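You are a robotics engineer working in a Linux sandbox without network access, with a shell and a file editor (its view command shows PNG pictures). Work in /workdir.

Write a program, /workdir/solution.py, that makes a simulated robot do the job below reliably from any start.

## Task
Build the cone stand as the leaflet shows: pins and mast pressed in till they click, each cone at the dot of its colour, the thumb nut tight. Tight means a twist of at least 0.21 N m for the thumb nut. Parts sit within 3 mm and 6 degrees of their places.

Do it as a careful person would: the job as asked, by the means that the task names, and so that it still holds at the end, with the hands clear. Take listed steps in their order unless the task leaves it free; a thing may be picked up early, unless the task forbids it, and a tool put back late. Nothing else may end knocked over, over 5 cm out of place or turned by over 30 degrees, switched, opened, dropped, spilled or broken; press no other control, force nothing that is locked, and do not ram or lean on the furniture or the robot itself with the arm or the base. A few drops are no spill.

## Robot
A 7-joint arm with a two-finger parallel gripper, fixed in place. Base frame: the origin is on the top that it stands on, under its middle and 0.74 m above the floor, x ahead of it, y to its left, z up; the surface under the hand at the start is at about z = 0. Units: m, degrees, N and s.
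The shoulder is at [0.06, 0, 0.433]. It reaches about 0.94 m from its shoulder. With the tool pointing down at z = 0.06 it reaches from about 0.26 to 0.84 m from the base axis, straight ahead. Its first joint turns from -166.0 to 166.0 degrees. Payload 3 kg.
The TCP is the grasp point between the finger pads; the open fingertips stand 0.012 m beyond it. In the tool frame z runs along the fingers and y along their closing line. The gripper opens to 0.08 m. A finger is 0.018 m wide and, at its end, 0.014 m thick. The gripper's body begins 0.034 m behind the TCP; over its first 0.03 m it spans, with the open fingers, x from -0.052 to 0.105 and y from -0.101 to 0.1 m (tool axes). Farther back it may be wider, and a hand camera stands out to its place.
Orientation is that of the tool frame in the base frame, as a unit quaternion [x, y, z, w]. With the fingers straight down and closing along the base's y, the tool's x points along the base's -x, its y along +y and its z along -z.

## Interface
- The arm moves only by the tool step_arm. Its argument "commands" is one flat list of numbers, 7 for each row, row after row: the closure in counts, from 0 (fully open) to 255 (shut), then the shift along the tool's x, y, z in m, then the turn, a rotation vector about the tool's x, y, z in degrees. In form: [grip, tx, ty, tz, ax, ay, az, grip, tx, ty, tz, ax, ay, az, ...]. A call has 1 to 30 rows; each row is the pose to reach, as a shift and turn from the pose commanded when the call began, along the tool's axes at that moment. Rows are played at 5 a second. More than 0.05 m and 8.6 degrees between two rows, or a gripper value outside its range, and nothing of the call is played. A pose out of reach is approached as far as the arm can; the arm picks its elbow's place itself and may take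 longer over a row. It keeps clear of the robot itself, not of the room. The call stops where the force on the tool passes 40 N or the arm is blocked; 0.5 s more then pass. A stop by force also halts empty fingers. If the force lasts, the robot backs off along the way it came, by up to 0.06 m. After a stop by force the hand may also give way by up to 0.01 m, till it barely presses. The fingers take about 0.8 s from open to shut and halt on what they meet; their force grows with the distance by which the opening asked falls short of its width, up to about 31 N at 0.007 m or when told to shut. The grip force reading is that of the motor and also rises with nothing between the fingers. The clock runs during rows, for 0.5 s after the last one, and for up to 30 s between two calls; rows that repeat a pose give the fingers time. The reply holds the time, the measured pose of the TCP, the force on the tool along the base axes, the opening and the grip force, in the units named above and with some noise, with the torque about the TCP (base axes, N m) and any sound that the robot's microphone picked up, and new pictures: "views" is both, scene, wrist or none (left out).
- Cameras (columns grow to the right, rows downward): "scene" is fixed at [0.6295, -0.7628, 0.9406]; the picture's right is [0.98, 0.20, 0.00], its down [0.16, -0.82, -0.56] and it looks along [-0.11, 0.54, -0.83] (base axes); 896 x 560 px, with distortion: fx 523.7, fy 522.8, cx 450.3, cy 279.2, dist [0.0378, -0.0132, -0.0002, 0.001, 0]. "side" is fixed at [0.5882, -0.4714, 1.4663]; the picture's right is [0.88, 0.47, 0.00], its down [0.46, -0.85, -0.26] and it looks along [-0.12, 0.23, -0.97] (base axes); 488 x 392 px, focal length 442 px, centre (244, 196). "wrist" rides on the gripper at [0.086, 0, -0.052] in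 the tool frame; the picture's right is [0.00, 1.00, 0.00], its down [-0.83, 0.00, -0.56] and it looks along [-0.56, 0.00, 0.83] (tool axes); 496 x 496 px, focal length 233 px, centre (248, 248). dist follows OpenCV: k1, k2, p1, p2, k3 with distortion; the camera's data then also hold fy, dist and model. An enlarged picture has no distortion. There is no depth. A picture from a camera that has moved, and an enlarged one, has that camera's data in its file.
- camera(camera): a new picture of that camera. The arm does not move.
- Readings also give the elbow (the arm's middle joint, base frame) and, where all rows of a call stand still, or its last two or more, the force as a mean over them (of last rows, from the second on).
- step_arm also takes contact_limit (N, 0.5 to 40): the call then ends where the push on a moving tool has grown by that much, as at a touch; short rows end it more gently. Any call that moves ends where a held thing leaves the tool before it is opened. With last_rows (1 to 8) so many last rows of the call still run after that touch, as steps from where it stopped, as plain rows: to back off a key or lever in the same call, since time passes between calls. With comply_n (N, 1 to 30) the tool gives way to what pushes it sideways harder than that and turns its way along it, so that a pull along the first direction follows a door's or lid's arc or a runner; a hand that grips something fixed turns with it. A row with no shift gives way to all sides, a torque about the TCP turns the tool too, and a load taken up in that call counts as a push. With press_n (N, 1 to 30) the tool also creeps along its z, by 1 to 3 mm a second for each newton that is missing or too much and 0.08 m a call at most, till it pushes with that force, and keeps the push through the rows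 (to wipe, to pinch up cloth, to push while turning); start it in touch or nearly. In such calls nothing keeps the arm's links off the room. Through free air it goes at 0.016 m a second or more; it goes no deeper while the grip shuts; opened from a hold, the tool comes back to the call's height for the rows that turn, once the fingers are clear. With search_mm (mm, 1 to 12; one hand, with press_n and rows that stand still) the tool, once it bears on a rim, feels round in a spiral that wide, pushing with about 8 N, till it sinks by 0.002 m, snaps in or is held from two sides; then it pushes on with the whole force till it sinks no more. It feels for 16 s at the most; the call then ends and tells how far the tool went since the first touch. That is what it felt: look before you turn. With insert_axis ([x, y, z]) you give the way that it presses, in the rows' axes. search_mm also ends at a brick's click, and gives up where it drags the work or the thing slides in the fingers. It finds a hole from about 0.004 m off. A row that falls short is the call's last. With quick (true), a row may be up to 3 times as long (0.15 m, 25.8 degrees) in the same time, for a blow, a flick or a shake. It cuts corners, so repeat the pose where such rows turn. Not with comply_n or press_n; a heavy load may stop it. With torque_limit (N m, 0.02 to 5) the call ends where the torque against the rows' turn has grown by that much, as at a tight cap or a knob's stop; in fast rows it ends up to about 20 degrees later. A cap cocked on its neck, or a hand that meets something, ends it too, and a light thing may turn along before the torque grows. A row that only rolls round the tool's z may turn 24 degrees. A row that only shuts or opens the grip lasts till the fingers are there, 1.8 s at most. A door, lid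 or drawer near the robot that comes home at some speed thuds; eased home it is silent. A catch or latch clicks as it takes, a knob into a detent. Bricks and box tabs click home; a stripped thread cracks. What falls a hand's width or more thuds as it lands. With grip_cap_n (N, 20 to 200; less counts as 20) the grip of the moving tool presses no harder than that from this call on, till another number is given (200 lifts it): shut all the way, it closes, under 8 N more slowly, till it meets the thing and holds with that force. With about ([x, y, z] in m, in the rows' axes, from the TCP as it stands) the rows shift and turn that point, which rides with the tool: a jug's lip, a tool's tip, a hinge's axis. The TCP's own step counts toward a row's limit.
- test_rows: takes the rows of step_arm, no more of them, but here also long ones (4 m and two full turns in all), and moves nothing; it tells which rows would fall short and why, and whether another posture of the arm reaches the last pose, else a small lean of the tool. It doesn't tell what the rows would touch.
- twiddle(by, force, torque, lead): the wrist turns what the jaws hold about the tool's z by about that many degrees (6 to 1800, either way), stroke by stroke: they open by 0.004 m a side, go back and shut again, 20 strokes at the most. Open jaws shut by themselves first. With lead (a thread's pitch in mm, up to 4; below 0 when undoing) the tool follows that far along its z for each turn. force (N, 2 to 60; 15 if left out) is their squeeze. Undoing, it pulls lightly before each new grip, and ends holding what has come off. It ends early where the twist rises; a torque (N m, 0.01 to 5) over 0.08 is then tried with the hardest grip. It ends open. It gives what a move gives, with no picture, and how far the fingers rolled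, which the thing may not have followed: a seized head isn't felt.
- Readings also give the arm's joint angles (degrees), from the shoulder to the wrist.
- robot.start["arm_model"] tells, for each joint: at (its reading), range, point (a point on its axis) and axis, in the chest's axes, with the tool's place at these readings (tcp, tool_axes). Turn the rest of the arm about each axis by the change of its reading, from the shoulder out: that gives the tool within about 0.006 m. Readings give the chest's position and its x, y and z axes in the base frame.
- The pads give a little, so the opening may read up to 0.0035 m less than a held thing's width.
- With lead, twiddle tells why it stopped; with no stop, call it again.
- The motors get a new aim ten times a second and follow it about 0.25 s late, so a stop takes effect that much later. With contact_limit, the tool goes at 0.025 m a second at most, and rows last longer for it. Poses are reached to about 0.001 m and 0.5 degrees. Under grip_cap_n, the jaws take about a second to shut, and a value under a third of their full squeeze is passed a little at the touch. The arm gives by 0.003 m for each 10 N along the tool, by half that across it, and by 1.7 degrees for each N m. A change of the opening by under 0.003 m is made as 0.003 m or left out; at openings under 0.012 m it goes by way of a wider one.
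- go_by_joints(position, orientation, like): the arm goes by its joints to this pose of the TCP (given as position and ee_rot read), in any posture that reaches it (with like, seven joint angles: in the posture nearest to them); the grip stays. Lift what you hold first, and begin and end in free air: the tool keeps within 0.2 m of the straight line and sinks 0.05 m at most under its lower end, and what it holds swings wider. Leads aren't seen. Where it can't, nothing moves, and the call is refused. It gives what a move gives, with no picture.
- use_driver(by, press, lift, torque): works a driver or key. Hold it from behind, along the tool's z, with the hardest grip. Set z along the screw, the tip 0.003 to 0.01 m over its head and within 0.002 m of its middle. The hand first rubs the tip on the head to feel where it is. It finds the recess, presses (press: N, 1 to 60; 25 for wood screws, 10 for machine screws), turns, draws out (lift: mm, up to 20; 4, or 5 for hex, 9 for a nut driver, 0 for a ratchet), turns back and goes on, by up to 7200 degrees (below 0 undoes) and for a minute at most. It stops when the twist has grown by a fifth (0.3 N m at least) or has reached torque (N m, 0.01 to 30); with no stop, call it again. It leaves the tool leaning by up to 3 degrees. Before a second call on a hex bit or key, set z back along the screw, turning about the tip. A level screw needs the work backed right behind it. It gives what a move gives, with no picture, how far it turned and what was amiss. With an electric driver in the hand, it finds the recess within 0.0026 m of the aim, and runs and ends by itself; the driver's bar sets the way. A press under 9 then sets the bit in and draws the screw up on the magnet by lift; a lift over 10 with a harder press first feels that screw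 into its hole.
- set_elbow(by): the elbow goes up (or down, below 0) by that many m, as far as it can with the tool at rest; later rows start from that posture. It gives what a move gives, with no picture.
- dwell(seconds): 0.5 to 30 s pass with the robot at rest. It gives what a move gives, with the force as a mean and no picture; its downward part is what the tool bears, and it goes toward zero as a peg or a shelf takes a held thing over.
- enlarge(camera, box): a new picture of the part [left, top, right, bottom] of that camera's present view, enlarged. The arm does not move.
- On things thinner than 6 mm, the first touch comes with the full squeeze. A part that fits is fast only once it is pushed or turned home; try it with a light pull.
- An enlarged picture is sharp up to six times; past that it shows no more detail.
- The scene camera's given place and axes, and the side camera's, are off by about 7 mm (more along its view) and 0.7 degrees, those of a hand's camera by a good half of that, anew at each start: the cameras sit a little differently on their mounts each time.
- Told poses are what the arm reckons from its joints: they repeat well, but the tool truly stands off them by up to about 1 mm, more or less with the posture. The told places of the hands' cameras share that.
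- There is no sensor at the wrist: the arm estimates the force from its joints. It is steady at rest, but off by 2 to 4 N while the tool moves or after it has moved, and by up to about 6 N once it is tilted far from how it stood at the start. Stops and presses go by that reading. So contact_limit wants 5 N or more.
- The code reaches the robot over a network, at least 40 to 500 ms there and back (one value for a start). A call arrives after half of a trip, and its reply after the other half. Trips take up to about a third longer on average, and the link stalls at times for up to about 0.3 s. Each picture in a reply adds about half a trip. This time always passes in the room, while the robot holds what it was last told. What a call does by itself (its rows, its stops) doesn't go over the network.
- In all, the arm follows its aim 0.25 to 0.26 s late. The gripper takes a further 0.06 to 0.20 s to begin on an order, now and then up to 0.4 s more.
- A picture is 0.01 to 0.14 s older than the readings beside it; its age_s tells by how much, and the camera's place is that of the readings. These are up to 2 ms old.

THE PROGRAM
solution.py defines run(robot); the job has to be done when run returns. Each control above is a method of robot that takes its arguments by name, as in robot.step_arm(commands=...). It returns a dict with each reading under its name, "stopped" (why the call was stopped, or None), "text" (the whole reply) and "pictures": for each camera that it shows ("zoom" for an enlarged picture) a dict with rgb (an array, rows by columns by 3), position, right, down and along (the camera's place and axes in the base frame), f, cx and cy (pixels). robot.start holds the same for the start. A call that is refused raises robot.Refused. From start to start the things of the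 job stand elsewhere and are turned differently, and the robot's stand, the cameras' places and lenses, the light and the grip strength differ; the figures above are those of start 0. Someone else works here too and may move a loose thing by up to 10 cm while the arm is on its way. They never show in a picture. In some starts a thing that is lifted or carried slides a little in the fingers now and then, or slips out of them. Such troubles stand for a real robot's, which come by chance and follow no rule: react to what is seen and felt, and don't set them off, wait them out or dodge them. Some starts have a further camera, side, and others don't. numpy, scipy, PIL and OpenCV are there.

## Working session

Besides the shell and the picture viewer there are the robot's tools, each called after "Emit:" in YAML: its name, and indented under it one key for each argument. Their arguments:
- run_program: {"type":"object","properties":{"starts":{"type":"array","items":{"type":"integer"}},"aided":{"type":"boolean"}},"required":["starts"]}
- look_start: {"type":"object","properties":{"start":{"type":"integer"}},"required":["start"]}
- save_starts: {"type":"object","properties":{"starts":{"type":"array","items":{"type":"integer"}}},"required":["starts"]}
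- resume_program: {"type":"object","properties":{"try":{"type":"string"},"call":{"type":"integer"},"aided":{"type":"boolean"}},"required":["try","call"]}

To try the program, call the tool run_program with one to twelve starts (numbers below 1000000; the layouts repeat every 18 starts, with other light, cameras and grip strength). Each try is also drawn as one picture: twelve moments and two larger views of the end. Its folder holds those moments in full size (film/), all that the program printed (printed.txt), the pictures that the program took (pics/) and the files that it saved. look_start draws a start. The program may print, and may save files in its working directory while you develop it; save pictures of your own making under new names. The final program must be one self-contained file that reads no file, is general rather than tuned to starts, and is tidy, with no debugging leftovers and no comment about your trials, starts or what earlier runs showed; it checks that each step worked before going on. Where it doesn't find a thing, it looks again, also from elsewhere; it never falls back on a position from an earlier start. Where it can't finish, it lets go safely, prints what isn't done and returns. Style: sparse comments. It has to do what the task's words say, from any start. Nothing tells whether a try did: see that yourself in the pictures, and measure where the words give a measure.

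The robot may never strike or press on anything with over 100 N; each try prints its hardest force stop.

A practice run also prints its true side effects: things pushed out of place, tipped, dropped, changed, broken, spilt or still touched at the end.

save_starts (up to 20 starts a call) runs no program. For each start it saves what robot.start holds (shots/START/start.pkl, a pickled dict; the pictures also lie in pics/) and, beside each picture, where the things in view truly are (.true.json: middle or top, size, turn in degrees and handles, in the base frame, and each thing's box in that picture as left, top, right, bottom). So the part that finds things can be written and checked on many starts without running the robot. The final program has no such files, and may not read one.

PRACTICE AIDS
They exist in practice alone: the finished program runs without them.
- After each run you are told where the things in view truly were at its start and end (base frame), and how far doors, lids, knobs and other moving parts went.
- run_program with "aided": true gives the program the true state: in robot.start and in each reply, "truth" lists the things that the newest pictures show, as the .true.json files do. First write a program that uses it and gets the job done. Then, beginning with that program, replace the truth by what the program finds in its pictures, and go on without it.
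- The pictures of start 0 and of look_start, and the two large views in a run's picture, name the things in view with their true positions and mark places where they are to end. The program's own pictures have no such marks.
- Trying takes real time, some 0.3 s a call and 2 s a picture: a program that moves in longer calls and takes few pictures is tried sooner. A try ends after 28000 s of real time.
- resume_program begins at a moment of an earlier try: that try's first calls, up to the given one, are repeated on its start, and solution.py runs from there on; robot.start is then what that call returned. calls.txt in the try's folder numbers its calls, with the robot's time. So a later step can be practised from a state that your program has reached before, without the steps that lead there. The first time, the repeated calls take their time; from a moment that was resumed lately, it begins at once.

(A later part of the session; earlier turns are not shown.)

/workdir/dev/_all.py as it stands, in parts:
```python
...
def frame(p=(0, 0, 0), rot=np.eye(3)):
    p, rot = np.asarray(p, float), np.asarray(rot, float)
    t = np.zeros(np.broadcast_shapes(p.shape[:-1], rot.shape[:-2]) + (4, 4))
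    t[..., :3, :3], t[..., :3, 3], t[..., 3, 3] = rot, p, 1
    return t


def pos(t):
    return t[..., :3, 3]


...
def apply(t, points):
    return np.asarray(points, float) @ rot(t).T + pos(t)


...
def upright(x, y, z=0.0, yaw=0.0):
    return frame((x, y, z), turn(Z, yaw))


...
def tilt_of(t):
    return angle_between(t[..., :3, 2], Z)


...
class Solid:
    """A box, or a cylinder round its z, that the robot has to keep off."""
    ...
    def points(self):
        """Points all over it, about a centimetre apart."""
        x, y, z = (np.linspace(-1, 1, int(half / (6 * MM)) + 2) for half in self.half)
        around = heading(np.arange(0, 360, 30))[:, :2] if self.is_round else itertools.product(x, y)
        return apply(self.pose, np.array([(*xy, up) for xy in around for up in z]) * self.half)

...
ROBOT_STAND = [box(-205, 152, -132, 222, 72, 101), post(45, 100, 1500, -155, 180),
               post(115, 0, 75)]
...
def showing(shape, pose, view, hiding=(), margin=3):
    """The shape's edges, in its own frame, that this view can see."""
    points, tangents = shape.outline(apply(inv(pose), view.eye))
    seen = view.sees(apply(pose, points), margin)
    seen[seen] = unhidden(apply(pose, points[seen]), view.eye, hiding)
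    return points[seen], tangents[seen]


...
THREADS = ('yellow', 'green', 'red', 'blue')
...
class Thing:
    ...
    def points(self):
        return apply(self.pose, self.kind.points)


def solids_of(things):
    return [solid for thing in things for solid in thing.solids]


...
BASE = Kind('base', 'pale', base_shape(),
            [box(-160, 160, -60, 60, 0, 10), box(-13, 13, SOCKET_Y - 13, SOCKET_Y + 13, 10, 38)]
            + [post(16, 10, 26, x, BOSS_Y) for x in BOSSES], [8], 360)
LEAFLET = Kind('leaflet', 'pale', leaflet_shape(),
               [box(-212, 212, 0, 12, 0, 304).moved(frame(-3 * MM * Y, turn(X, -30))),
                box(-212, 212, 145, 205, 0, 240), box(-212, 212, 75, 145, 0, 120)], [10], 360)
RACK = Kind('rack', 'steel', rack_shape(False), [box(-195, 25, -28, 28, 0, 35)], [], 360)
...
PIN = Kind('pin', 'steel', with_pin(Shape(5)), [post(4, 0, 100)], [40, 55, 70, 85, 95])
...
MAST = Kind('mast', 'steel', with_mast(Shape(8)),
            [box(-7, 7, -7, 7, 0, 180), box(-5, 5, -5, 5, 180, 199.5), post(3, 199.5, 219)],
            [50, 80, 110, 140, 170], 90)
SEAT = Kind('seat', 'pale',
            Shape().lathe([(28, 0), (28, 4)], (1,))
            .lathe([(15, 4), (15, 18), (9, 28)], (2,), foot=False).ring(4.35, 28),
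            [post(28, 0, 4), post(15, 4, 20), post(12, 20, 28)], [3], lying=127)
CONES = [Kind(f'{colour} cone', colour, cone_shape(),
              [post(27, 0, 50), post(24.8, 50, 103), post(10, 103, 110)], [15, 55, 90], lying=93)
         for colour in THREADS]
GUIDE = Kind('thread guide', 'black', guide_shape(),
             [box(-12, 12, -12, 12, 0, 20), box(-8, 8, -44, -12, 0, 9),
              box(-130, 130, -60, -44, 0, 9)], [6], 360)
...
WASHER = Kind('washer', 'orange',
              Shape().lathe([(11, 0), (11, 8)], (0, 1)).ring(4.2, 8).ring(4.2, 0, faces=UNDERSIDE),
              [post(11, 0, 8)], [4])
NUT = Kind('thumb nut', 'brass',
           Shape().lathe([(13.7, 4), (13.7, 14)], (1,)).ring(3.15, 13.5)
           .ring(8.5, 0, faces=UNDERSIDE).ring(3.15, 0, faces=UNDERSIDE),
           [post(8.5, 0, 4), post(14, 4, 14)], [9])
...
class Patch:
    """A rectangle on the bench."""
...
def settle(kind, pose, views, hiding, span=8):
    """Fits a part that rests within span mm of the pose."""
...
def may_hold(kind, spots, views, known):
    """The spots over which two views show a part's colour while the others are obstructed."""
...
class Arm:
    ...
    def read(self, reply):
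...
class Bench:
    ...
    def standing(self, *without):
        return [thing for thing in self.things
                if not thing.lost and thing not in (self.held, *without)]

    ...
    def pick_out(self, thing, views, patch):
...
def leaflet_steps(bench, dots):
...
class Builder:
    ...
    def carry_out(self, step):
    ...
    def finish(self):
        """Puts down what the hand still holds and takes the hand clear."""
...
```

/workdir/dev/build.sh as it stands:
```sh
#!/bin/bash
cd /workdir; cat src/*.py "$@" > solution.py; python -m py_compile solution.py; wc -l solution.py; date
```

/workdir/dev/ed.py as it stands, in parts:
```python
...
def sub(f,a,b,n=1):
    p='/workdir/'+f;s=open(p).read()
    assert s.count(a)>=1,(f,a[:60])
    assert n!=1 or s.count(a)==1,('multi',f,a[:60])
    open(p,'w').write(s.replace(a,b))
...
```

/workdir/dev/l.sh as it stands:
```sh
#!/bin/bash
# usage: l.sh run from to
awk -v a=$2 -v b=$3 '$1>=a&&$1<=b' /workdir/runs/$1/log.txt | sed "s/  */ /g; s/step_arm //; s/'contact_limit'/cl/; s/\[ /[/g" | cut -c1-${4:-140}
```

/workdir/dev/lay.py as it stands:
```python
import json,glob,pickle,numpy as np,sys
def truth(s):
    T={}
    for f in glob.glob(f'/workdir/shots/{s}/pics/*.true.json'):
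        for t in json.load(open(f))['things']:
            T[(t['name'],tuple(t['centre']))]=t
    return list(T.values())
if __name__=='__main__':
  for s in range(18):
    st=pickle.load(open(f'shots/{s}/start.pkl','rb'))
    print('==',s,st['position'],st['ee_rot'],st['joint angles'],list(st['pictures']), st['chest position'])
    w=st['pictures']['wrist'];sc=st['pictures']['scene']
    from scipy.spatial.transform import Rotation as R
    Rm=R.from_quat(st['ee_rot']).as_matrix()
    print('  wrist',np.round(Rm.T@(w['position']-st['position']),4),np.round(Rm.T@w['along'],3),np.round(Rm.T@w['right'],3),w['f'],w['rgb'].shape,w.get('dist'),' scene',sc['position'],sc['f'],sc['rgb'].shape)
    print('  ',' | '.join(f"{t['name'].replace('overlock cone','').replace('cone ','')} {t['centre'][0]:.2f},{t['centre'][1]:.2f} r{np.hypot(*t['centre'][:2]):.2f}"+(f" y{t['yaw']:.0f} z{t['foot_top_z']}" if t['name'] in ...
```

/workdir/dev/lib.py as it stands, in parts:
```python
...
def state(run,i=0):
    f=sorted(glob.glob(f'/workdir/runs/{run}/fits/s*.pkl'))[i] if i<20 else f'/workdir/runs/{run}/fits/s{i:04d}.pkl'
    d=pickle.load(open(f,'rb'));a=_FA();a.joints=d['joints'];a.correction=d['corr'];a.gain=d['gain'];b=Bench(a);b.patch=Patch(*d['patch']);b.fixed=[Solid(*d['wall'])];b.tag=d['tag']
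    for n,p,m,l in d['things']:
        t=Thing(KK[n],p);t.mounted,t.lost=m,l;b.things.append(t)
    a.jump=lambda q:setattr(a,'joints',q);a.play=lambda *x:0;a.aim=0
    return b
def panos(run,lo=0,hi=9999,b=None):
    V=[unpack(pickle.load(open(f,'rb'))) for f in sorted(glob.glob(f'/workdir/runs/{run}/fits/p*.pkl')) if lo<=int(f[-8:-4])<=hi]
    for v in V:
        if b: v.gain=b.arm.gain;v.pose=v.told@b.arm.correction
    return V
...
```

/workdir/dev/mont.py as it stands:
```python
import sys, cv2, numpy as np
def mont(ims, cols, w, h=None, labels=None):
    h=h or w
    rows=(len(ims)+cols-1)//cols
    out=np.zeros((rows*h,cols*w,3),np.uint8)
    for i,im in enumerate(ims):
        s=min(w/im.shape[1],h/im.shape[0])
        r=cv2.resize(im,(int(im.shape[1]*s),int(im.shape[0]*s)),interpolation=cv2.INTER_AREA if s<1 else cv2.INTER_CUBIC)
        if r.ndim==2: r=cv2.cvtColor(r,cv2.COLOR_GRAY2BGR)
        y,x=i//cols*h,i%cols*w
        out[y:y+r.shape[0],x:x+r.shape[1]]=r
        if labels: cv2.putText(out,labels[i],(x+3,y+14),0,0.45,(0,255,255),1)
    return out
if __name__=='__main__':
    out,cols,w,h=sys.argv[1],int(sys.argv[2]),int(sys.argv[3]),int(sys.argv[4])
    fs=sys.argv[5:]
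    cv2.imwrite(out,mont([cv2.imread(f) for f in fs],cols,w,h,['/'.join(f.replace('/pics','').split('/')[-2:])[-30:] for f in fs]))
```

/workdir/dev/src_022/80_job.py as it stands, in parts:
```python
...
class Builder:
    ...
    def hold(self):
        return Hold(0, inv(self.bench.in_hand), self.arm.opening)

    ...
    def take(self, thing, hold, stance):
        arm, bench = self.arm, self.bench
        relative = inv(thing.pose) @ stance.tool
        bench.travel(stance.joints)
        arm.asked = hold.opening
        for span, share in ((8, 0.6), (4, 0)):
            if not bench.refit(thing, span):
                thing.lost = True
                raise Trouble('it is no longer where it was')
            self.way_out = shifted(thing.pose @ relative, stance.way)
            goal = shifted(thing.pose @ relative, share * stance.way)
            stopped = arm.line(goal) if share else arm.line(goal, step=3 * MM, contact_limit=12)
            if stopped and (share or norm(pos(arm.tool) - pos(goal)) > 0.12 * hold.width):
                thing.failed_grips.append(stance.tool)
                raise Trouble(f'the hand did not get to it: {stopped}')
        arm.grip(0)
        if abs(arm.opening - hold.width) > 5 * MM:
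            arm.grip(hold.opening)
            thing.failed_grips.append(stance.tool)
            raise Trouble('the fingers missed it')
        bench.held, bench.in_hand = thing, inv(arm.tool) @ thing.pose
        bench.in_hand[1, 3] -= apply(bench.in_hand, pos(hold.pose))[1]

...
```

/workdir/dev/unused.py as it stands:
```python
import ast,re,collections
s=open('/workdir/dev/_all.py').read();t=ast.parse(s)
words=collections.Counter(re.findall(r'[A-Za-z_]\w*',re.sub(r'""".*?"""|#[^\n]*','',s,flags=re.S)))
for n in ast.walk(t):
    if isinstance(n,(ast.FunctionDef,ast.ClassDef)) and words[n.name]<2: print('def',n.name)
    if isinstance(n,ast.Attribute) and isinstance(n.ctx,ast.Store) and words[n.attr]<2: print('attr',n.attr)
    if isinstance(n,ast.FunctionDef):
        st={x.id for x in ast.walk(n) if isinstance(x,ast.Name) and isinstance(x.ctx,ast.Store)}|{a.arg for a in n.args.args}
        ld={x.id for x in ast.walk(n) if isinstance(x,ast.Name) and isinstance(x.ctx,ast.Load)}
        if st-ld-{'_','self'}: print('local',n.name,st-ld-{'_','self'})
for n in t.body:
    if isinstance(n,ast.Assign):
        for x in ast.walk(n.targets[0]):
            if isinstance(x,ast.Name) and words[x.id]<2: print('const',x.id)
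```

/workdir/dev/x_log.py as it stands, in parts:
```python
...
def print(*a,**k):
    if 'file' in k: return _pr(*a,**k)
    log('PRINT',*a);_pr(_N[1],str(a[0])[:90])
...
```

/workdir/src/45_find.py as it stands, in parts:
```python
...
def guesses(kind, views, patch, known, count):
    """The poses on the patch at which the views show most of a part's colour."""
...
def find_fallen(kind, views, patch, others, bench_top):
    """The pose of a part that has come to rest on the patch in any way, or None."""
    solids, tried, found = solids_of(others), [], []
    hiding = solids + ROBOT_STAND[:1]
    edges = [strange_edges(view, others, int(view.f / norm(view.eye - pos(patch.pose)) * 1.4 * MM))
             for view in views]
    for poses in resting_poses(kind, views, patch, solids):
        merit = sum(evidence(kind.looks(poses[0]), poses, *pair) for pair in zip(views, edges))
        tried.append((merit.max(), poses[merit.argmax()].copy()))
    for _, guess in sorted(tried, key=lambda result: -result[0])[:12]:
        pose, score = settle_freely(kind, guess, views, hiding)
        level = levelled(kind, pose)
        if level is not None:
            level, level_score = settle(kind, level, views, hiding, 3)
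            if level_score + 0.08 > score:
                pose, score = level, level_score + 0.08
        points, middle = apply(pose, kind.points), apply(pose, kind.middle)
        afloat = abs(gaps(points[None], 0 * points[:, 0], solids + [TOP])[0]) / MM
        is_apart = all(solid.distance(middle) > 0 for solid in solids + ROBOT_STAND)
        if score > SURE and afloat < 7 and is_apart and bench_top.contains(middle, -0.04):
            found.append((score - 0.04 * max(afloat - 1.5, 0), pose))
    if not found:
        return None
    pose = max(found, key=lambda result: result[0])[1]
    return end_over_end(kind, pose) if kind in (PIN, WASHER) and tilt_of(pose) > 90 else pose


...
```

```bash
cd /workdir && for s in 1438 1510 1531 1552; do echo == $s; grep -E "PRINT|SEEK|FOUND|SWEEP" runs/023_start$s/log.txt | cut -c1-150; done; grep TAKE runs/023_start1438/log.txt | cut -c1-150; cat dev/x_inject.py; sed -n 205,216p runs/022_start1438/calls.txt | cut -c1-120
```

```text
== 1438
 576 PRINT The stand is built; the thumb nut bore a twist of 0.37 N m.
== 1510
 559 PRINT The stand is built; the thumb nut bore a twist of 0.32 N m.
== 1531
 594 PRINT The stand is built; the thumb nut bore a twist of 0.37 N m.
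== 1552
 450 PRINT mast: the arm was stopped on its way: the held thing left the tool; the commanded pose is now the measured one
 452 SEEK mast [402.29 358.44 115.97]
 481 FOUND mast [394.13 356.76 117.31] tilt 0
 580 PRINT thumb nut: lifting it was stopped: stopped in row 5: the held thing left the tool; the commanded pose is now the measured one
 582 SEEK thumb nut [623.87  69.02  40.6 ]
 609 FOUND thumb nut [622.93  67.95   5.5 ] tilt 0
 683 PRINT The stand is built; the thumb nut bore a twist of 0.37 N m.
  77 TAKE pin [ 76.42 329.56   5.  ] lean 0 slant 0 cost 2.2
 112 TAKE pin [116.24 325.8    5.  ] lean 0 slant 0 cost 2.2
 149 TAKE pin [156.07 322.04   5.  ] lean 0 slant 0 cost 2.0
 181 TAKE pin [195.89 318.28   5.  ] lean 16 slant 16 cost 3.2
 219 TAKE seat [169.9   95.89   0.  ] lean 52 slant 52 cost 2.9
 247 TAKE seat [396.88 491.96   0.  ] lean 0 slant 0 cost 0.9
 273 TAKE seat [241.76 199.79   0.  ] lean -16 slant 16 cost 1.6
 300 TAKE seat [242.9  528.06   0.  ] lean 0 slant 0 cost 0.7
 327 TAKE yellow cone [857.84 118.97   0.  ] lean 8 slant 8 cost 4.2
 355 TAKE green cone [763.93  95.46   0.  ] lean 0 slant 0 cost 1.4
 382 TAKE red cone [883.89 278.05   0.  ] lean 32 slant 32 cost 6.3
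 409 TAKE blue cone [754.58 209.74   0.  ] lean -8 slant 8 cost 1.5
 436 TAKE mast [240.69 314.04   5.  ] lean 0 slant 0 cost 1.3
 468 TAKE thread guide [370.69  10.52   0.  ] lean 8 slant 8 cost 0.8
 495 TAKE washer [472.44 465.44   0.  ] lean 0 slant 0 cost 0.7
 523 TAKE thumb nut [617.6  31.8   0. ] lean 0 slant 0 cost 0.6

_S=int(os.getcwd().split('start')[-1])
_PLAN={0:(0,5,15),1:(8,12,13),2:(2,6,9),3:(3,4,10),4:(1,7,14),5:(2,5,11)}[_S//18%6]
_CUR=[None,-1];_RNG=np.random.default_rng(_S);_DONE=set();_F=dict(sweep=0,rest=0)
_co=Builder.carry_out
def _carry(s,st):
    if st.base.kind is BASE: _CUR[1]+=1
    _F.update(sweep=0,rest=0)
    return _co(s,st)
Builder.carry_out=_carry
_put=Builder.put
def _put2(s,st):
    arm,bench=s.arm,s.bench
    if _F['rest']:
        _F['rest']=0;log('INJECT rest');s.lay_down();raise Trouble('test rest')
    if _CUR[1] in _PLAN and _CUR[1] not in _DONE and st.base.kind is BASE:
        _DONE.add(_CUR[1]);stance=put_stances(bench,st,s.hold())[0];W=[arm.joints]+(bench.way(arm.joints,stance.joints) or [arm.joints])
        if st.thing.kind in (SEAT,NUT,GUIDE):
            c=free_spots(bench,st.thing,.2)[0];T=frame(c+.22*Z)@spins(15)@frame(rot=DOWN@turn(Y,85))
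            bench.approach(stances(T,.02*Z,.05,None,bench.solids(),[TOP]))
        else:
            u=_RNG.uniform(0.2,.9)*(len(W)-1);i=int(u)
            for q in W[1:i+1]+[W[i]+(u-i)*(W[i+1]-W[i])]: arm.jump(q)
        log('INJECT drop',st.thing.kind.name,pos(arm.tool)/MM)
        arm.asked=OPEN;arm.move_by(.01*heading(_RNG.uniform(0,360)),step=.003);arm.grip(0)
        _F.update(sweep=_RNG.uniform()<.4,rest=_RNG.uniform()<.3 and st.thing.kind is not SEAT)
        raise Trouble('test drop')
    return _put(s,st)
Builder.put=_put2
_cg=choose_grip
def choose_grip(b,st):
    if _F['sweep']: _F['sweep']=0;log('INJECT sweep');return None
    return _cg(b,st)
205 250.5 s step_arm
206 250.6 s enlarge
207 253.2 s go_by_joints
208 254.0 s step_arm
209 254.2 s camera
210 256.7 s go_by_joints
211 257.5 s step_arm
212 257.6 s enlarge
213 259.3 s dwell
214 261.1 s go_by_joints
215 262.3 s step_arm
216 262.4 s camera
```

```bash
cd /workdir && cp -r src dev/src_023; cat dev/x_log.py
```

```text
import pickle,os,time,traceback,resource
np.set_printoptions(precision=2,suppress=True,linewidth=200)
_L=open('log.txt','w');_N=[0,0];_A=[None];os.makedirs('fits',exist_ok=True);_T0=time.time()
def log(*a): print(f'{_N[1]:4d}',*a,file=_L,flush=True)
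log('CWD',os.getcwd())
def tw(t): return np.concatenate([pos(t)/MM,rotvec(rot(t))])
class _Spy:
    def __init__(s,r): s.r=r;s.start=r.start;s.Refused=r.Refused
    def __getattr__(s,n):
        f=getattr(s.r,n)
        def g(**k):
            try: r=f(**k)
            except s.Refused as e: log('REFUSED',n,e,np.round(k.get('like',0)),_A[0].joints);raise
            _N[1]+=1;o={a:b for a,b in k.items() if a not in('commands','position','orientation','like','camera','box','insert_axis')}
            extra={a:b for a,b in r.items() if a not in s.start and not a.startswith(('joints allow','stopped in')) and a not in('mean force','stopped','text','pictures','truth')}
            if 'position' in r and (o or r['stopped'] or extra or norm(r['wrist_force'])>8): log('   ',n,o,np.array(r['position'])/MM,'F',np.array(r.get('mean force',r['wrist_force'])),'op',round(r['opening']/MM,1),(r['stopped'] or '').replace('the force on the tool changed by as much as was asked','TOUCH').split('; the commanded')[0],extra or '')
            open('texts.txt','a').write(f'#{_N[1]} {n} {o}\n{r.get("text","")[:900]}\n')
            return r
        return g
_ai=Arm.__init__
def _init(s,r): _ai(s,_Spy(r));_A[0]=s
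Arm.__init__=_init
def _pack(v): return {**v.__dict__,'rgb':cv2.imencode('.png',v.rgb)[1],'hand':cv2.imencode('.png',v.hand.astype(np.uint8))[1],'tool':_A[0].tool,'opening':_A[0].opening}
def _keep(what,kind,v,guess,p,sc,hiding,pv):
    _N[0]+=1;im=v.rgb.copy();pts,_=showing(kind.shape,p,v,hiding)
    for u in v.project(apply(p,pts)): cv2.circle(im,tuple(int(round(c*16)) for c in u),12,(0,255,0),-1,cv2.LINE_AA,4)
    cv2.imwrite(f'fits/{_N[0]:03d}.jpg',im[...,::-1])
    pickle.dump((_pack(v),[kind.name],guess,p,[(h.pose,h.half,h.is_round) for h in hiding]),open(f'fits/{_N[0]:03d}.pkl','wb'))
    log('  fit',_N[0],what,kind.name,f'{sc:.2f} n{len(pts)}',tw(inv(pv)@p@inv(guess)@pv).round(1))
_settle=settle
def settle(kind,pose,views,hiding,*a,**k):
    p,sc=_settle(kind,pose,views,hiding,*a,**k)
    if views[0].size[0]<600: _keep('refit',kind,views[-1],pose,p,sc,hiding,frame(pos(pose)))
    return p,sc
_bf=between_fingers
def between_fingers(kind,pose,tool,view,hiding):
    p,sc=_bf(kind,pose,tool,view,hiding);_keep('hand',kind,view,pose,p,sc,hiding,tool)
    if norm(pos(p)-pos(pose))>.0025: log('SLID',kind.name,tw(inv(tool)@p@inv(pose)@tool).round(1))
    return p,sc
_loc=Builder.locate
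def _locate(s,st,v):
    r=_loc(s,st,v);t=st.thing;h=s.bench.hiding(t)
    _keep(f'home{int(r)}',t.kind,v,st.goal,t.pose,fit(t.kind.shape,t.pose,[v],[0]*6,None,h,(2,))[1],h,frame(pos(st.goal)));return r
Builder.locate=_locate
def _wrap(c,n,f):
    o=getattr(c,n)
    def g(s,*a,**k):
        log(n.upper(),f(s,*a));return o(s,*a,**k)
    setattr(c,n,g)
def _clock(s): return f"sim {s.arm.reply['clock']:.0f} real {time.time()-_T0:.0f} cpu {time.process_time():.0f} rss {resource.getrusage(resource.RUSAGE_SELF).ru_maxrss//1024}"
def _state(b,tag): pickle.dump(dict(things=[(t.kind.name,t.pose,t.mounted,t.lost) for t in b.things],patch=(b.patch.pose,b.patch.half),wall=(b.fixed[0].pose,b.fixed[0].half),corr=b.arm.correction,gain=b.arm.gain,joints=b.arm.joints,tag=tag),open(f'fits/s{_N[1]:04d}.pkl','wb'));return ''
_wrap(Builder,'carry_out',lambda s,st:f'{st.thing.kind.name} {_clock(s)}'+_state(s.bench,s.bench.things.index(st.thing)))
_wrap(Builder,'finish',_clock)
_wrap(Builder,'lay_by',lambda s:'')
_wrap(Builder,'lay_down',lambda s:f'lean {s.hold().lean:.0f}')
_wrap(Builder,'sweep',lambda s,t:f'{t.kind.name} {t.points.mean(0)/MM}'+_state(s.bench,s.bench.things.index(t)))
_sk=Bench.seek
def _seek(s,t):
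    _sk(s,t);log('FOUND',t.kind.name,t.points.mean(0)/MM,f'tilt {tilt_of(t.pose):.0f}')
Bench.seek=_seek
_wrap(Builder,'take',lambda s,t,h,st:f'{t.kind.name} {pos(t.pose)/MM} lean {h.lean:.0f} slant {180-tilt_of(st.tool):.0f} cost {st.cost:.1f}')
_wrap(Bench,'seek',lambda s,t,*a:f'{t.kind.name} {pos(t.pose)/MM}'+_state(s,s.things.index(t)))
_wrap(Bench,'dot_colours',lambda s,*a:tw(s.arm.correction))
_tb=Builder.bears_twist
def _twist(s):
    n=_N[1];r=_tb(s);log('TWIST',f'{s.twist:.2f} steps {_N[1]-n-3}');return r
Builder.bears_twist=_twist
_gr=Arm.grip
def _grip(s,o,**k):
    t,was=s.torque[2],s.asked;_gr(s,o,**k)
    if was==0 and o>0 and pos(s.tool)[2]>.22: log('DROP',f'{t-s.torque[2]:.2f}')
Arm.grip=_grip
_pr=print
def print(*a,**k):
    if 'file' in k: return _pr(*a,**k)
    log('PRINT',*a);_pr(_N[1],str(a[0])[:90])
_pan=Arm.panorama
def _pano(s):
    v=_pan(s);pickle.dump(_pack(v),open(f'fits/p{_N[1]:04d}.pkl','wb'));return v
Arm.panorama=_pano
```

```bash
cd /workdir && cat > dev/x_resume.py <<'E'

def run(robot):
    robot.start=robot.camera(camera='wrist')
    B=Builder(robot);b=B.bench;a=B.arm
    d=pickle.load(open('/workdir/runs/022_start1438/fits/s0213.pkl','rb'))
    KK={k.name:k for k in [BASE,LEAFLET,RACK,PIN,MAST,SEAT,GUIDE,WASHER,NUT]+CONES}
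    a.correction=d['corr'];a.gain=d['gain'];b.patch=Patch(*d['patch']);b.fixed=[Solid(*d['wall'])]
    for n,p,m,l in d['things']:
        t=Thing(KK[n],p);t.mounted,t.lost=m,l;b.things.append(t)
    for st in leaflet_steps(b,THREADS)[4:6]: B.carry_out(st)
    B.finish()
E
dev/build.sh dev/x_log.py dev/x_resume.py
```

```text
2405 solution.py
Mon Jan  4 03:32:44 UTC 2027
```

Emit:
resume_program:
  try: "022_start1438"
  call: 213
  aided: true

```text
start 1438: the program crashed; ended at 259 s after 1 calls; force stops 0; side effects: none; picture: runs/024_start1438/film.png
truly, at the start (base frame, m): cone stand base middle [0.527, 0.275, 0.019], turned 0.0 degrees; cone seat middle [0.17, 0.095, 0.014], turned -32.0 degrees; yellow overlock cone middle [0.857, 0.119, 0.055], turned -159.0 degrees; cone seat middle [0.397, 0.491, 0.014], turned -69.0 degrees; green overlock cone middle [0.763, 0.095, 0.055], turned -14.0 degrees; cone seat middle [0.243, 0.527, 0.014], turned 96.0 degrees; red overlock cone middle [0.883, 0.277, 0.055], turned -20.0 degrees; cone seat middle [0.242, 0.199, 0.014], turned 168.0 degrees; blue overlock cone middle [0.754, 0.209, 0.055], turned -131.0 degrees; thread guide middle [0.364, 0.033, 0.01], turned -164.0 degrees; thick washer middle [0.472, 0.465, 0.004], turned 38.0 degrees; spool pin middle [0.076, 0.329, 0.055], turned -5.0 degrees; spool pin middle [0.116, 0.325, 0.055], turned -5.0 degrees; spool pin middle [0.156, 0.321, 0.055], turned -5.0 degrees; spool pin middle [0.196, 0.318, 0.055], turned -5.0 degrees; square mast middle [0.241, 0.313, 0.115], turned -5.0 degrees
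truly, at the end (base frame, m): cone stand base middle [0.527, 0.275, 0.019], turned 0.0 degrees; cone seat middle [0.122, 0.173, 0.014], turned -37.0 degrees; yellow overlock cone middle [0.857, 0.119, 0.055], turned -159.0 degrees; cone seat middle [0.397, 0.491, 0.014], turned -69.0 degrees; green overlock cone middle [0.763, 0.095, 0.055], turned -14.0 degrees; cone seat middle [0.243, 0.527, 0.014], turned 96.0 degrees; red overlock cone middle [0.883, 0.277, 0.055], turned -20.0 degrees; cone seat middle [0.242, 0.199, 0.014], turned 168.0 degrees; blue overlock cone middle [0.754, 0.209, 0.055], turned -131.0 degrees; thread guide middle [0.364, 0.033, 0.01], turned -164.0 degrees; thick washer middle [0.472, 0.465, 0.004], turned 38.0 degrees; spool pin middle [0.41, 0.263, 0.06], turned -121.0 degrees; spool pin middle [0.488, 0.263, 0.06], turned -13.0 degrees; spool pin middle [0.566, 0.263, 0.06], turned -61.0 degrees; spool pin middle [0.644, 0.263, 0.06], turned -128.0 degrees; square mast middle [0.241, 0.313, 0.115], turned -5.0 degrees
Traceback (most recent call last):
  File "solution.py", line 2398, in run
    B=Builder(robot);b=B.bench;a=B.arm
  File "solution.py", line 1959, in __init__
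    self.arm = Arm(robot)
               ~~~^^^^^^^
  File "solution.py", line 2335, in _init
    def _init(s,r): _ai(s,_Spy(r));_A[0]=s
                    ~~~^^^^^^^^^^^
  File "solution.py", line 1126, in __init__
    self.read(robot.start)
    ~~~~~~~~~^^^^^^^^^^^^^
  File "solution.py", line 1131, in read
    self.tool = frame(reply['position'], Rotation.from_quat(reply['ee_rot']).as_matrix())
                      ~~~~~^^^^^^^^^^^^
KeyError: 'position'
```

```bash
cd /workdir && sed -i "s/robot.start=robot.camera(camera='wrist')/robot.start={**robot.start,'pictures':robot.camera(camera='wrist')['pictures']}/" dev/x_resume.py && dev/build.sh dev/x_log.py dev/x_resume.py
```

```text
2405 solution.py
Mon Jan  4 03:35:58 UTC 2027
```

Emit:
resume_program:
  try: "022_start1438"
  call: 213
  aided: true

```text
start 1438: the program ran to its end; ended at 861 s after 405 calls; force stops 0; side effects: none; picture: runs/025_start1438/film.png
truly, at the start (base frame, m): cone stand base middle [0.527, 0.275, 0.019], turned 0.0 degrees; cone seat middle [0.17, 0.095, 0.014], turned -32.0 degrees; yellow overlock cone middle [0.857, 0.119, 0.055], turned -159.0 degrees; cone seat middle [0.397, 0.491, 0.014], turned -69.0 degrees; green overlock cone middle [0.763, 0.095, 0.055], turned -14.0 degrees; cone seat middle [0.243, 0.527, 0.014], turned 96.0 degrees; red overlock cone middle [0.883, 0.277, 0.055], turned -20.0 degrees; cone seat middle [0.242, 0.199, 0.014], turned 168.0 degrees; blue overlock cone middle [0.754, 0.209, 0.055], turned -131.0 degrees; thread guide middle [0.364, 0.033, 0.01], turned -164.0 degrees; thick washer middle [0.472, 0.465, 0.004], turned 38.0 degrees; spool pin middle [0.076, 0.329, 0.055], turned -5.0 degrees; spool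 pin middle [0.116, 0.325, 0.055], turned -5.0 degrees; spool pin middle [0.156, 0.321, 0.055], turned -5.0 degrees; spool pin middle [0.196, 0.318, 0.055], turned -5.0 degrees; square mast middle [0.241, 0.313, 0.115], turned -5.0 degrees
truly, at the end (base frame, m): cone stand base middle [0.527, 0.275, 0.019], turned 0.0 degrees; cone seat middle [0.41, 0.263, 0.04], turned -33.0 degrees; yellow overlock cone middle [0.857, 0.119, 0.055], turned -159.0 degrees; cone seat middle [0.397, 0.491, 0.014], turned -69.0 degrees; green overlock cone middle [0.763, 0.095, 0.055], turned -14.0 degrees; cone seat middle [0.243, 0.527, 0.014], turned 96.0 degrees; red overlock cone middle [0.883, 0.277, 0.055], turned -20.0 degrees; cone seat middle [0.488, 0.263, 0.04], turned -95.0 degrees; blue overlock cone middle [0.754, 0.209, 0.055], turned -131.0 degrees; thread guide middle [0.364, 0.033, 0.01], turned -164.0 degrees; thick washer middle [0.472, 0.465, 0.004], turned 38.0 degrees; spool pin middle [0.41, 0.263, 0.06], turned -121.0 degrees; spool pin middle [0.488, 0.263, 0.06], turned -13.0 degrees; spool pin middle [0.566, 0.263, 0.06], turned -61.0 degrees; spool pin middle [0.644, 0.263, 0.06], turned -128.0 degrees; square mast middle [0.241, 0.313, 0.115], turned -5.0 degrees
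241 seat: the seat is nowhere to be seen
296 seat: there was no room to grip it
313 seat: it does not show between the fingers
```

```bash
cd /workdir && grep -E "PRINT|SEEK|FOUND|SWEEP|TAKE|CARRY" runs/025_start1438/log.txt | cut -c1-150; dev/l.sh 025_start1438 294 345 | cut -c1-170 | head -50
```

```text
   0 CARRY_OUT seat sim 259 real 1 cpu 1 rss 99
   0 SEEK seat [170.13  95.62   0.  ]
 241 PRINT seat: the seat is nowhere to be seen
 242 SEEK seat [170.13  95.62   0.  ]
 269 FOUND seat [122.93 173.13  12.57] tilt 0
 272 CARRY_OUT seat sim 662 real 543 cpu 303 rss 317
 275 TAKE seat [241.9  199.61   0.  ] lean -16 slant 16 cost 1.6
 296 PRINT seat: there was no room to grip it
 300 TAKE seat [122.93 173.13   0.  ] lean 56 slant 56 cost 5.1
 313 PRINT seat: it does not show between the fingers
 320 SEEK seat [494.45 -16.12   0.27]
 347 FOUND seat [488.11 -17.39  12.57] tilt 0
 350 TAKE seat [488.11 -17.39   0.  ] lean 0 slant 0 cost 0.7
 374 CARRY_OUT seat sim 810 real 687 cpu 339 rss 318
 377 TAKE seat [  0.06 490.91   0.34] lean 0 slant 0 cost 0.9
 296 fit 6 home1 seat 0.93 n185 [0.6 1.2 0.3 0.1 0. 0. ]
 296 PRINT seat: there was no room to grip it
 297 dwell {'seconds': 1} [0.2 489.1 59. ] F [0.03 -0.95 -1.05] op 45.1 
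 300 TAKE seat [122.93 173.13 0. ] lean 56 slant 56 cost 5.1
 305 fit 7 refit seat 0.90 n194 [-0.3 0.4 0. 0. -0. 0. ]
 307 fit 8 refit seat 0.82 n58 [-0.1 -0.1 0. 0. -0. 0. ]
 308 {cl: 12} [130.2 174.1 19.5] F [0.1 -2. -1.4] op 45.1 
 311 fit 9 hand seat 0.19 n162 [-23.1 -0.2 22.3 -0.1 0.8 1.4]
 311 SLID seat [-23.1 -0.2 22.3 -0.1 0.8 1.4]
 312 fit 10 hand seat 0.12 n141 [0. 0.1 0. 0. 0. 0.3]
 313 fit 11 hand seat 0.29 n157 [-22.9 -0.6 23. 0.1 2. 1.4]
 313 SLID seat [-22.9 -0.6 23. 0.1 2. 1.4]
 313 PRINT seat: it does not show between the fingers
 314 dwell {'seconds': 1} [210.1 177.2 27.5] F [-3.56 -3.4 -0.6 ] op 28.1 
 314 LAY_DOWN lean 56
 318 {cl: 8} [489.8 -25.2 19.8] F [1.2 -2.2 1.2] op 28.1 stopped in row 17: TOUCH 
 320 SEEK seat [494.45 -16.12 0.27]
```

```bash
cd /workdir && F=runs/025_start1438/fits; python dev/mont.py v/a.png 5 330 330 $F/007.jpg $F/008.jpg $F/009.jpg $F/010.jpg $F/011.jpg; cat > /tmp/u5.py <<'E'
exec(open('/workdir/dev/lib.py').read())
run='025_start1438';b=state(run,242);th=b.things[b.tag];V=panos(run,0,28,b)[:3]
others=b.standing(th);known=solids_of(others)+ROBOT_STAND[:1]
p,s=settle(SEAT,upright(.123,.173),V,known,3);print(pos(p),s)
print([len(showing(SEAT.shape,p,v,known)[0]) for v in V],[len(showing(SEAT.shape,p,v)[0]) for v in V])
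print(may_hold(SEAT,np.array([[[.122,.173,0]]]),V,known))
print([v.eye for v in V],[v.eye for v in panos(run,242,270,b)[:3]])
sf=settle_freely
def settle_freely(k,g,*a):
    r=sf(k,g,*a);print(np.round(pos(g),3),round(tilt_of(g)),np.round(pos(r[0]),3),round(tilt_of(r[0])),round(r[1],2));return r
print(b.pick_out(th,V,Patch(frame(th.points.mean(0)*(1,1,0)),(.2,.2))))
E
python /tmp/u5.py
```

```text
[0.1229 0.1734 0.    ] 0.8049403179446466
[110, 0, 119] [201, 203, 201]
[[ True]]
[array([0.3313, 0.0959, 0.3846]), array([0.0889, 0.2866, 0.384 ]), array([ 0.3412, -0.044 ,  0.3842])] [array([0.3317, 0.096 , 0.3842]), array([0.0883, 0.2866, 0.3841]), array([ 0.3413, -0.0437,  0.3847])]
[0.137 0.172 0.03 ] 151 [0.136 0.167 0.026] 163 0.42
[0.248 0.192 0.03 ] 127 [0.248 0.19  0.023] 120 0.3
[0.243 0.203 0.004] 0 [ 0.242  0.2   -0.001] 0 0.84
[0.248 0.192 0.03 ] 127 [0.25  0.192 0.024] 128 0.3
[0.137 0.171 0.03 ] 151 [0.136 0.167 0.025] 162 0.44
[0.137 0.17  0.03 ] 151 [0.136 0.167 0.027] 163 0.37
[0.25  0.189 0.034] 163 [0.247 0.192 0.026] 153 0.3
[0.135 0.172 0.029] 139 [0.132 0.17  0.028] 141 0.28
[0.14 0.17 0.03] 151 [0.137 0.166 0.028] 162 0.41
[0.247 0.192 0.03 ] 127 [0.248 0.191 0.025] 129 0.29
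[0.247 0.193 0.03 ] 127 [0.248 0.19  0.025] 126 0.33
[0.243 0.203 0.006] 12 [ 0.242  0.2   -0.001] 0 0.85
None
```

View /workdir/v/a.png

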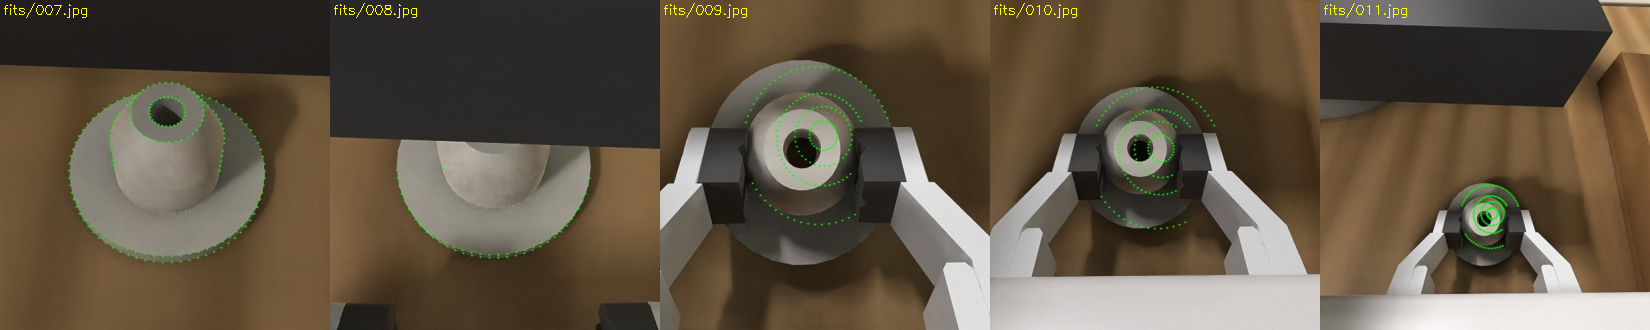

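```bash
cd /workdir && cat > /tmp/e.py <<'E'
import sys;sys.path.insert(0,'/workdir/dev')
from ed import *
sub('src/80_job.py',"apply(bench.in_hand, pos(hold.pose))[1]","apply(bench.in_hand, pos(hold.pose) * Z)[1]")
sub('src/45_find.py','''    for _, guess in sorted(tried, key=lambda result: -result[0])[:12]:
''','''    best = [guess for _, guess in sorted(tried, key=lambda result: -result[0])[:12]]
    for guess in best + guesses(kind, views, patch, hiding, 1):
''')
E
python /tmp/e.py; python /tmp/u5.py | tail -5; (python dev/t_seek.py 016 > /tmp/seek2.txt 2>&1; echo done >> /tmp/seek2.txt) & sleep 560; cat /tmp/seek2.txt | grep -v "^same" | cut -c1-160; grep -c same /tmp/seek2.txt
```

```text
[0.126 0.174 0.   ] 0 [ 0.122  0.174 -0.002] 1 0.82
[[ 0.9996  0.0283  0.      0.1229]
 [-0.0283  0.9996  0.      0.1734]
 [ 0.     -0.      1.      0.    ]
 [ 0.      0.      0.      1.    ]]
Still running in the background as job /tmp/bash_jobs.1000/aea3dd9f9ba1 (pid 7824).
```

```bash
sleep 100; cat /tmp/seek2.txt | grep -v "^same" | cut -c1-160; grep -c same /tmp/seek2.txt; echo; grep -v "^same" /tmp/seek.txt | cut -c1-160
```

```text
016_start108 92 pin now [444. -43.  14.  90.] was None
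016_start127 264 seat now [-10. 379.  13.   0.] was None
016_start148 153 pin now [107. 393.   4.  90.] was None
016_start168 200 pin now [421. 145.   4.  90.] was None
016_start187 126 pin now [394. 210.  50.   0.] was None
016_start207 160 pin now [501. -85.  14.  90.] was None
017_start217 482 seat now [ 94. 521.  15. 180.] was [ 95. 521.  17. 177.]
017_start217 555 seat now [ 95. 526.  15. 180.] was [ 95. 526.  17. 177.]
017_start276 438 seat now None was [529. 177.  13.   0.]
24

017_start217 482 seat now [ 94. 521.  15. 180.] was [ 95. 521.  17. 177.]
017_start217 555 seat now [ 95. 526.  15. 180.] was [ 95. 526.  17. 177.]
017_start276 438 seat now None was [529. 177.  13.   0.]
017_start297 612 seat now [ 544. -228.   23.    0.] was [1067. -328.  125.  106.]
018_start326 350 seat now None was [  6. 664.  13.   0.]
018_start367 562 green cone now [ 588. -164.   89.    0.] was None
018_start407 727 washer now [434. 295.   4.   0.] was [434. 295.   5.  12.]
018_start407 775 washer now [434. 295.   4.   0.] was [434. 295.   4.   9.]
018_start407 823 washer now [434. 295.   4.   0.] was [434. 295.   5.   9.]
018_start407 868 washer now [434. 295.   4.   0.] was [434. 296.   5.  10.]
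018_start407 918 washer now [434. 295.   4.   0.] was [434. 295.   4.   9.]
018_start407 967 washer now [434. 295.   4.   0.] was [434. 295.   4.   9.]
018_start407 1017 washer now [482. 291.   4.   0.] was [480. 295.  15.  79.]
018_start407 1067 washer now [423. 312.   4.   0.] was [423. 313.   5.  22.]
018_start407 1101 washer now [423. 312.   4.   0.] was [423. 312.   4.  10.]
018_start407 1152 washer now [423. 313.   4.   0.] was [423. 312.   4.  15.]
88 0
```

```bash
for i in $(seq 56); do grep -q done /tmp/seek2.txt && break; sleep 10; done; grep -c same /tmp/seek2.txt; tail -1 /tmp/seek2.txt
```

```text
47
same yell 27s
```

```bash
for i in $(seq 56); do grep -q done /tmp/seek2.txt && break; sleep 10; done; grep -c same /tmp/seek2.txt; tail -1 /tmp/seek2.txt
```

```text
80
same red  22s
```

```bash
for i in $(seq 56); do grep -q done /tmp/seek2.txt && break; sleep 10; done; grep -c same /tmp/seek2.txt; grep -v "^same" /tmp/seek2.txt | grep -v "018_start407\|^016\|^017_start217" | cut -c1-160
```

```text
104
017_start276 438 seat now None was [529. 177.  13.   0.]
017_start297 612 seat now [ 544. -228.   23.    0.] was [1067. -328.  125.  106.]
018_start326 350 seat now None was [  6. 664.  13.   0.]
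018_start367 562 green cone now [ 588. -164.   89.    0.] was None
022_start1438 213 seat now [123. 173.  13.   0.] was None
022_start1438 940 seat now [123. 173.  13.   0.] was [102.   1.  30.  88.]
022_start1438 1011 seat now [123. 174.  13.   0.] was None
022_start1438 1256 seat now [123. 174.  13.   0.] was [128. 169.  23. 110.]
022_start1438 1299 seat now None was None
025_start1438 0 seat now [123. 173.  13.   0.] was None
138 0
done
```

```bash
cd /workdir && dev/build.sh dev/x_log.py dev/x_resume.py
```

```text
2406 solution.py
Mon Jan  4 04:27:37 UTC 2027
```

Emit:
resume_program:
  try: "022_start1438"
  call: 213
  aided: true

```text
start 1438: the program ran to its end; ended at 432 s after 117 calls; force stops 0; side effects: none; picture: runs/026_start1438/film.png
truly, at the start (base frame, m): cone stand base middle [0.527, 0.275, 0.019], turned 0.0 degrees; cone seat middle [0.17, 0.095, 0.014], turned -32.0 degrees; yellow overlock cone middle [0.857, 0.119, 0.055], turned -159.0 degrees; cone seat middle [0.397, 0.491, 0.014], turned -69.0 degrees; green overlock cone middle [0.763, 0.095, 0.055], turned -14.0 degrees; cone seat middle [0.243, 0.527, 0.014], turned 96.0 degrees; red overlock cone middle [0.883, 0.277, 0.055], turned -20.0 degrees; cone seat middle [0.242, 0.199, 0.014], turned 168.0 degrees; blue overlock cone middle [0.754, 0.209, 0.055], turned -131.0 degrees; thread guide middle [0.364, 0.033, 0.01], turned -164.0 degrees; thick washer middle [0.472, 0.465, 0.004], turned 38.0 degrees; spool pin middle [0.076, 0.329, 0.055], turned -5.0 degrees; spool pin middle [0.116, 0.325, 0.055], turned -5.0 degrees; spool pin middle [0.156, 0.321, 0.055], turned -5.0 degrees; spool pin middle [0.196, 0.318, 0.055], turned -5.0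 degrees; square mast middle [0.241, 0.313, 0.115], turned -5.0 degrees
truly, at the end (base frame, m): cone stand base middle [0.527, 0.275, 0.019], turned 0.0 degrees; cone seat middle [0.41, 0.263, 0.04], turned 59.0 degrees; yellow overlock cone middle [0.857, 0.119, 0.055], turned -159.0 degrees; cone seat middle [0.397, 0.491, 0.014], turned -69.0 degrees; green overlock cone middle [0.763, 0.095, 0.055], turned -14.0 degrees; cone seat middle [0.243, 0.527, 0.014], turned 96.0 degrees; red overlock cone middle [0.883, 0.277, 0.055], turned -20.0 degrees; cone seat middle [0.488, 0.263, 0.04], turned 144.0 degrees; blue overlock cone middle [0.754, 0.209, 0.055], turned -131.0 degrees; thread guide middle [0.364, 0.033, 0.01], turned -164.0 degrees; thick washer middle [0.472, 0.465, 0.004], turned 38.0 degrees; spool pin middle [0.41, 0.263, 0.06], turned -121.0 degrees; spool pin middle [0.488, 0.263, 0.06], turned -13.0 degrees; spool pin middle [0.566, 0.263, 0.06], turned -61.0 degrees; spool pin middle [0.644, 0.263, 0.06], turned -128.0 degrees; square mast middle [0.241, 0.313, 0.115], turned -5.0 degrees
54 seat: there was no room to grip it
```

```bash
cd /workdir && dev/build.sh && cp -r src dev/src_027 && cat src/*.py > dev/_all.py && python dev/unused.py; awk 'length>100' solution.py; cmp solution.py dev/_all.py; grep -nE "open\(|pickle|truth|import " solution.py; python -m pyflakes solution.py 2>&1 | head
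```

```text
2314 solution.py
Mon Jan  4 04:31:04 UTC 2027
def run
2:import copy
3:import itertools
4:from functools import partial
6:import cv2
7:import numpy as np
8:from scipy import ndimage
9:from scipy.optimize import least_squares
10:from scipy.spatial.transform import Rotation
python3.13: No module named pyflakes
```

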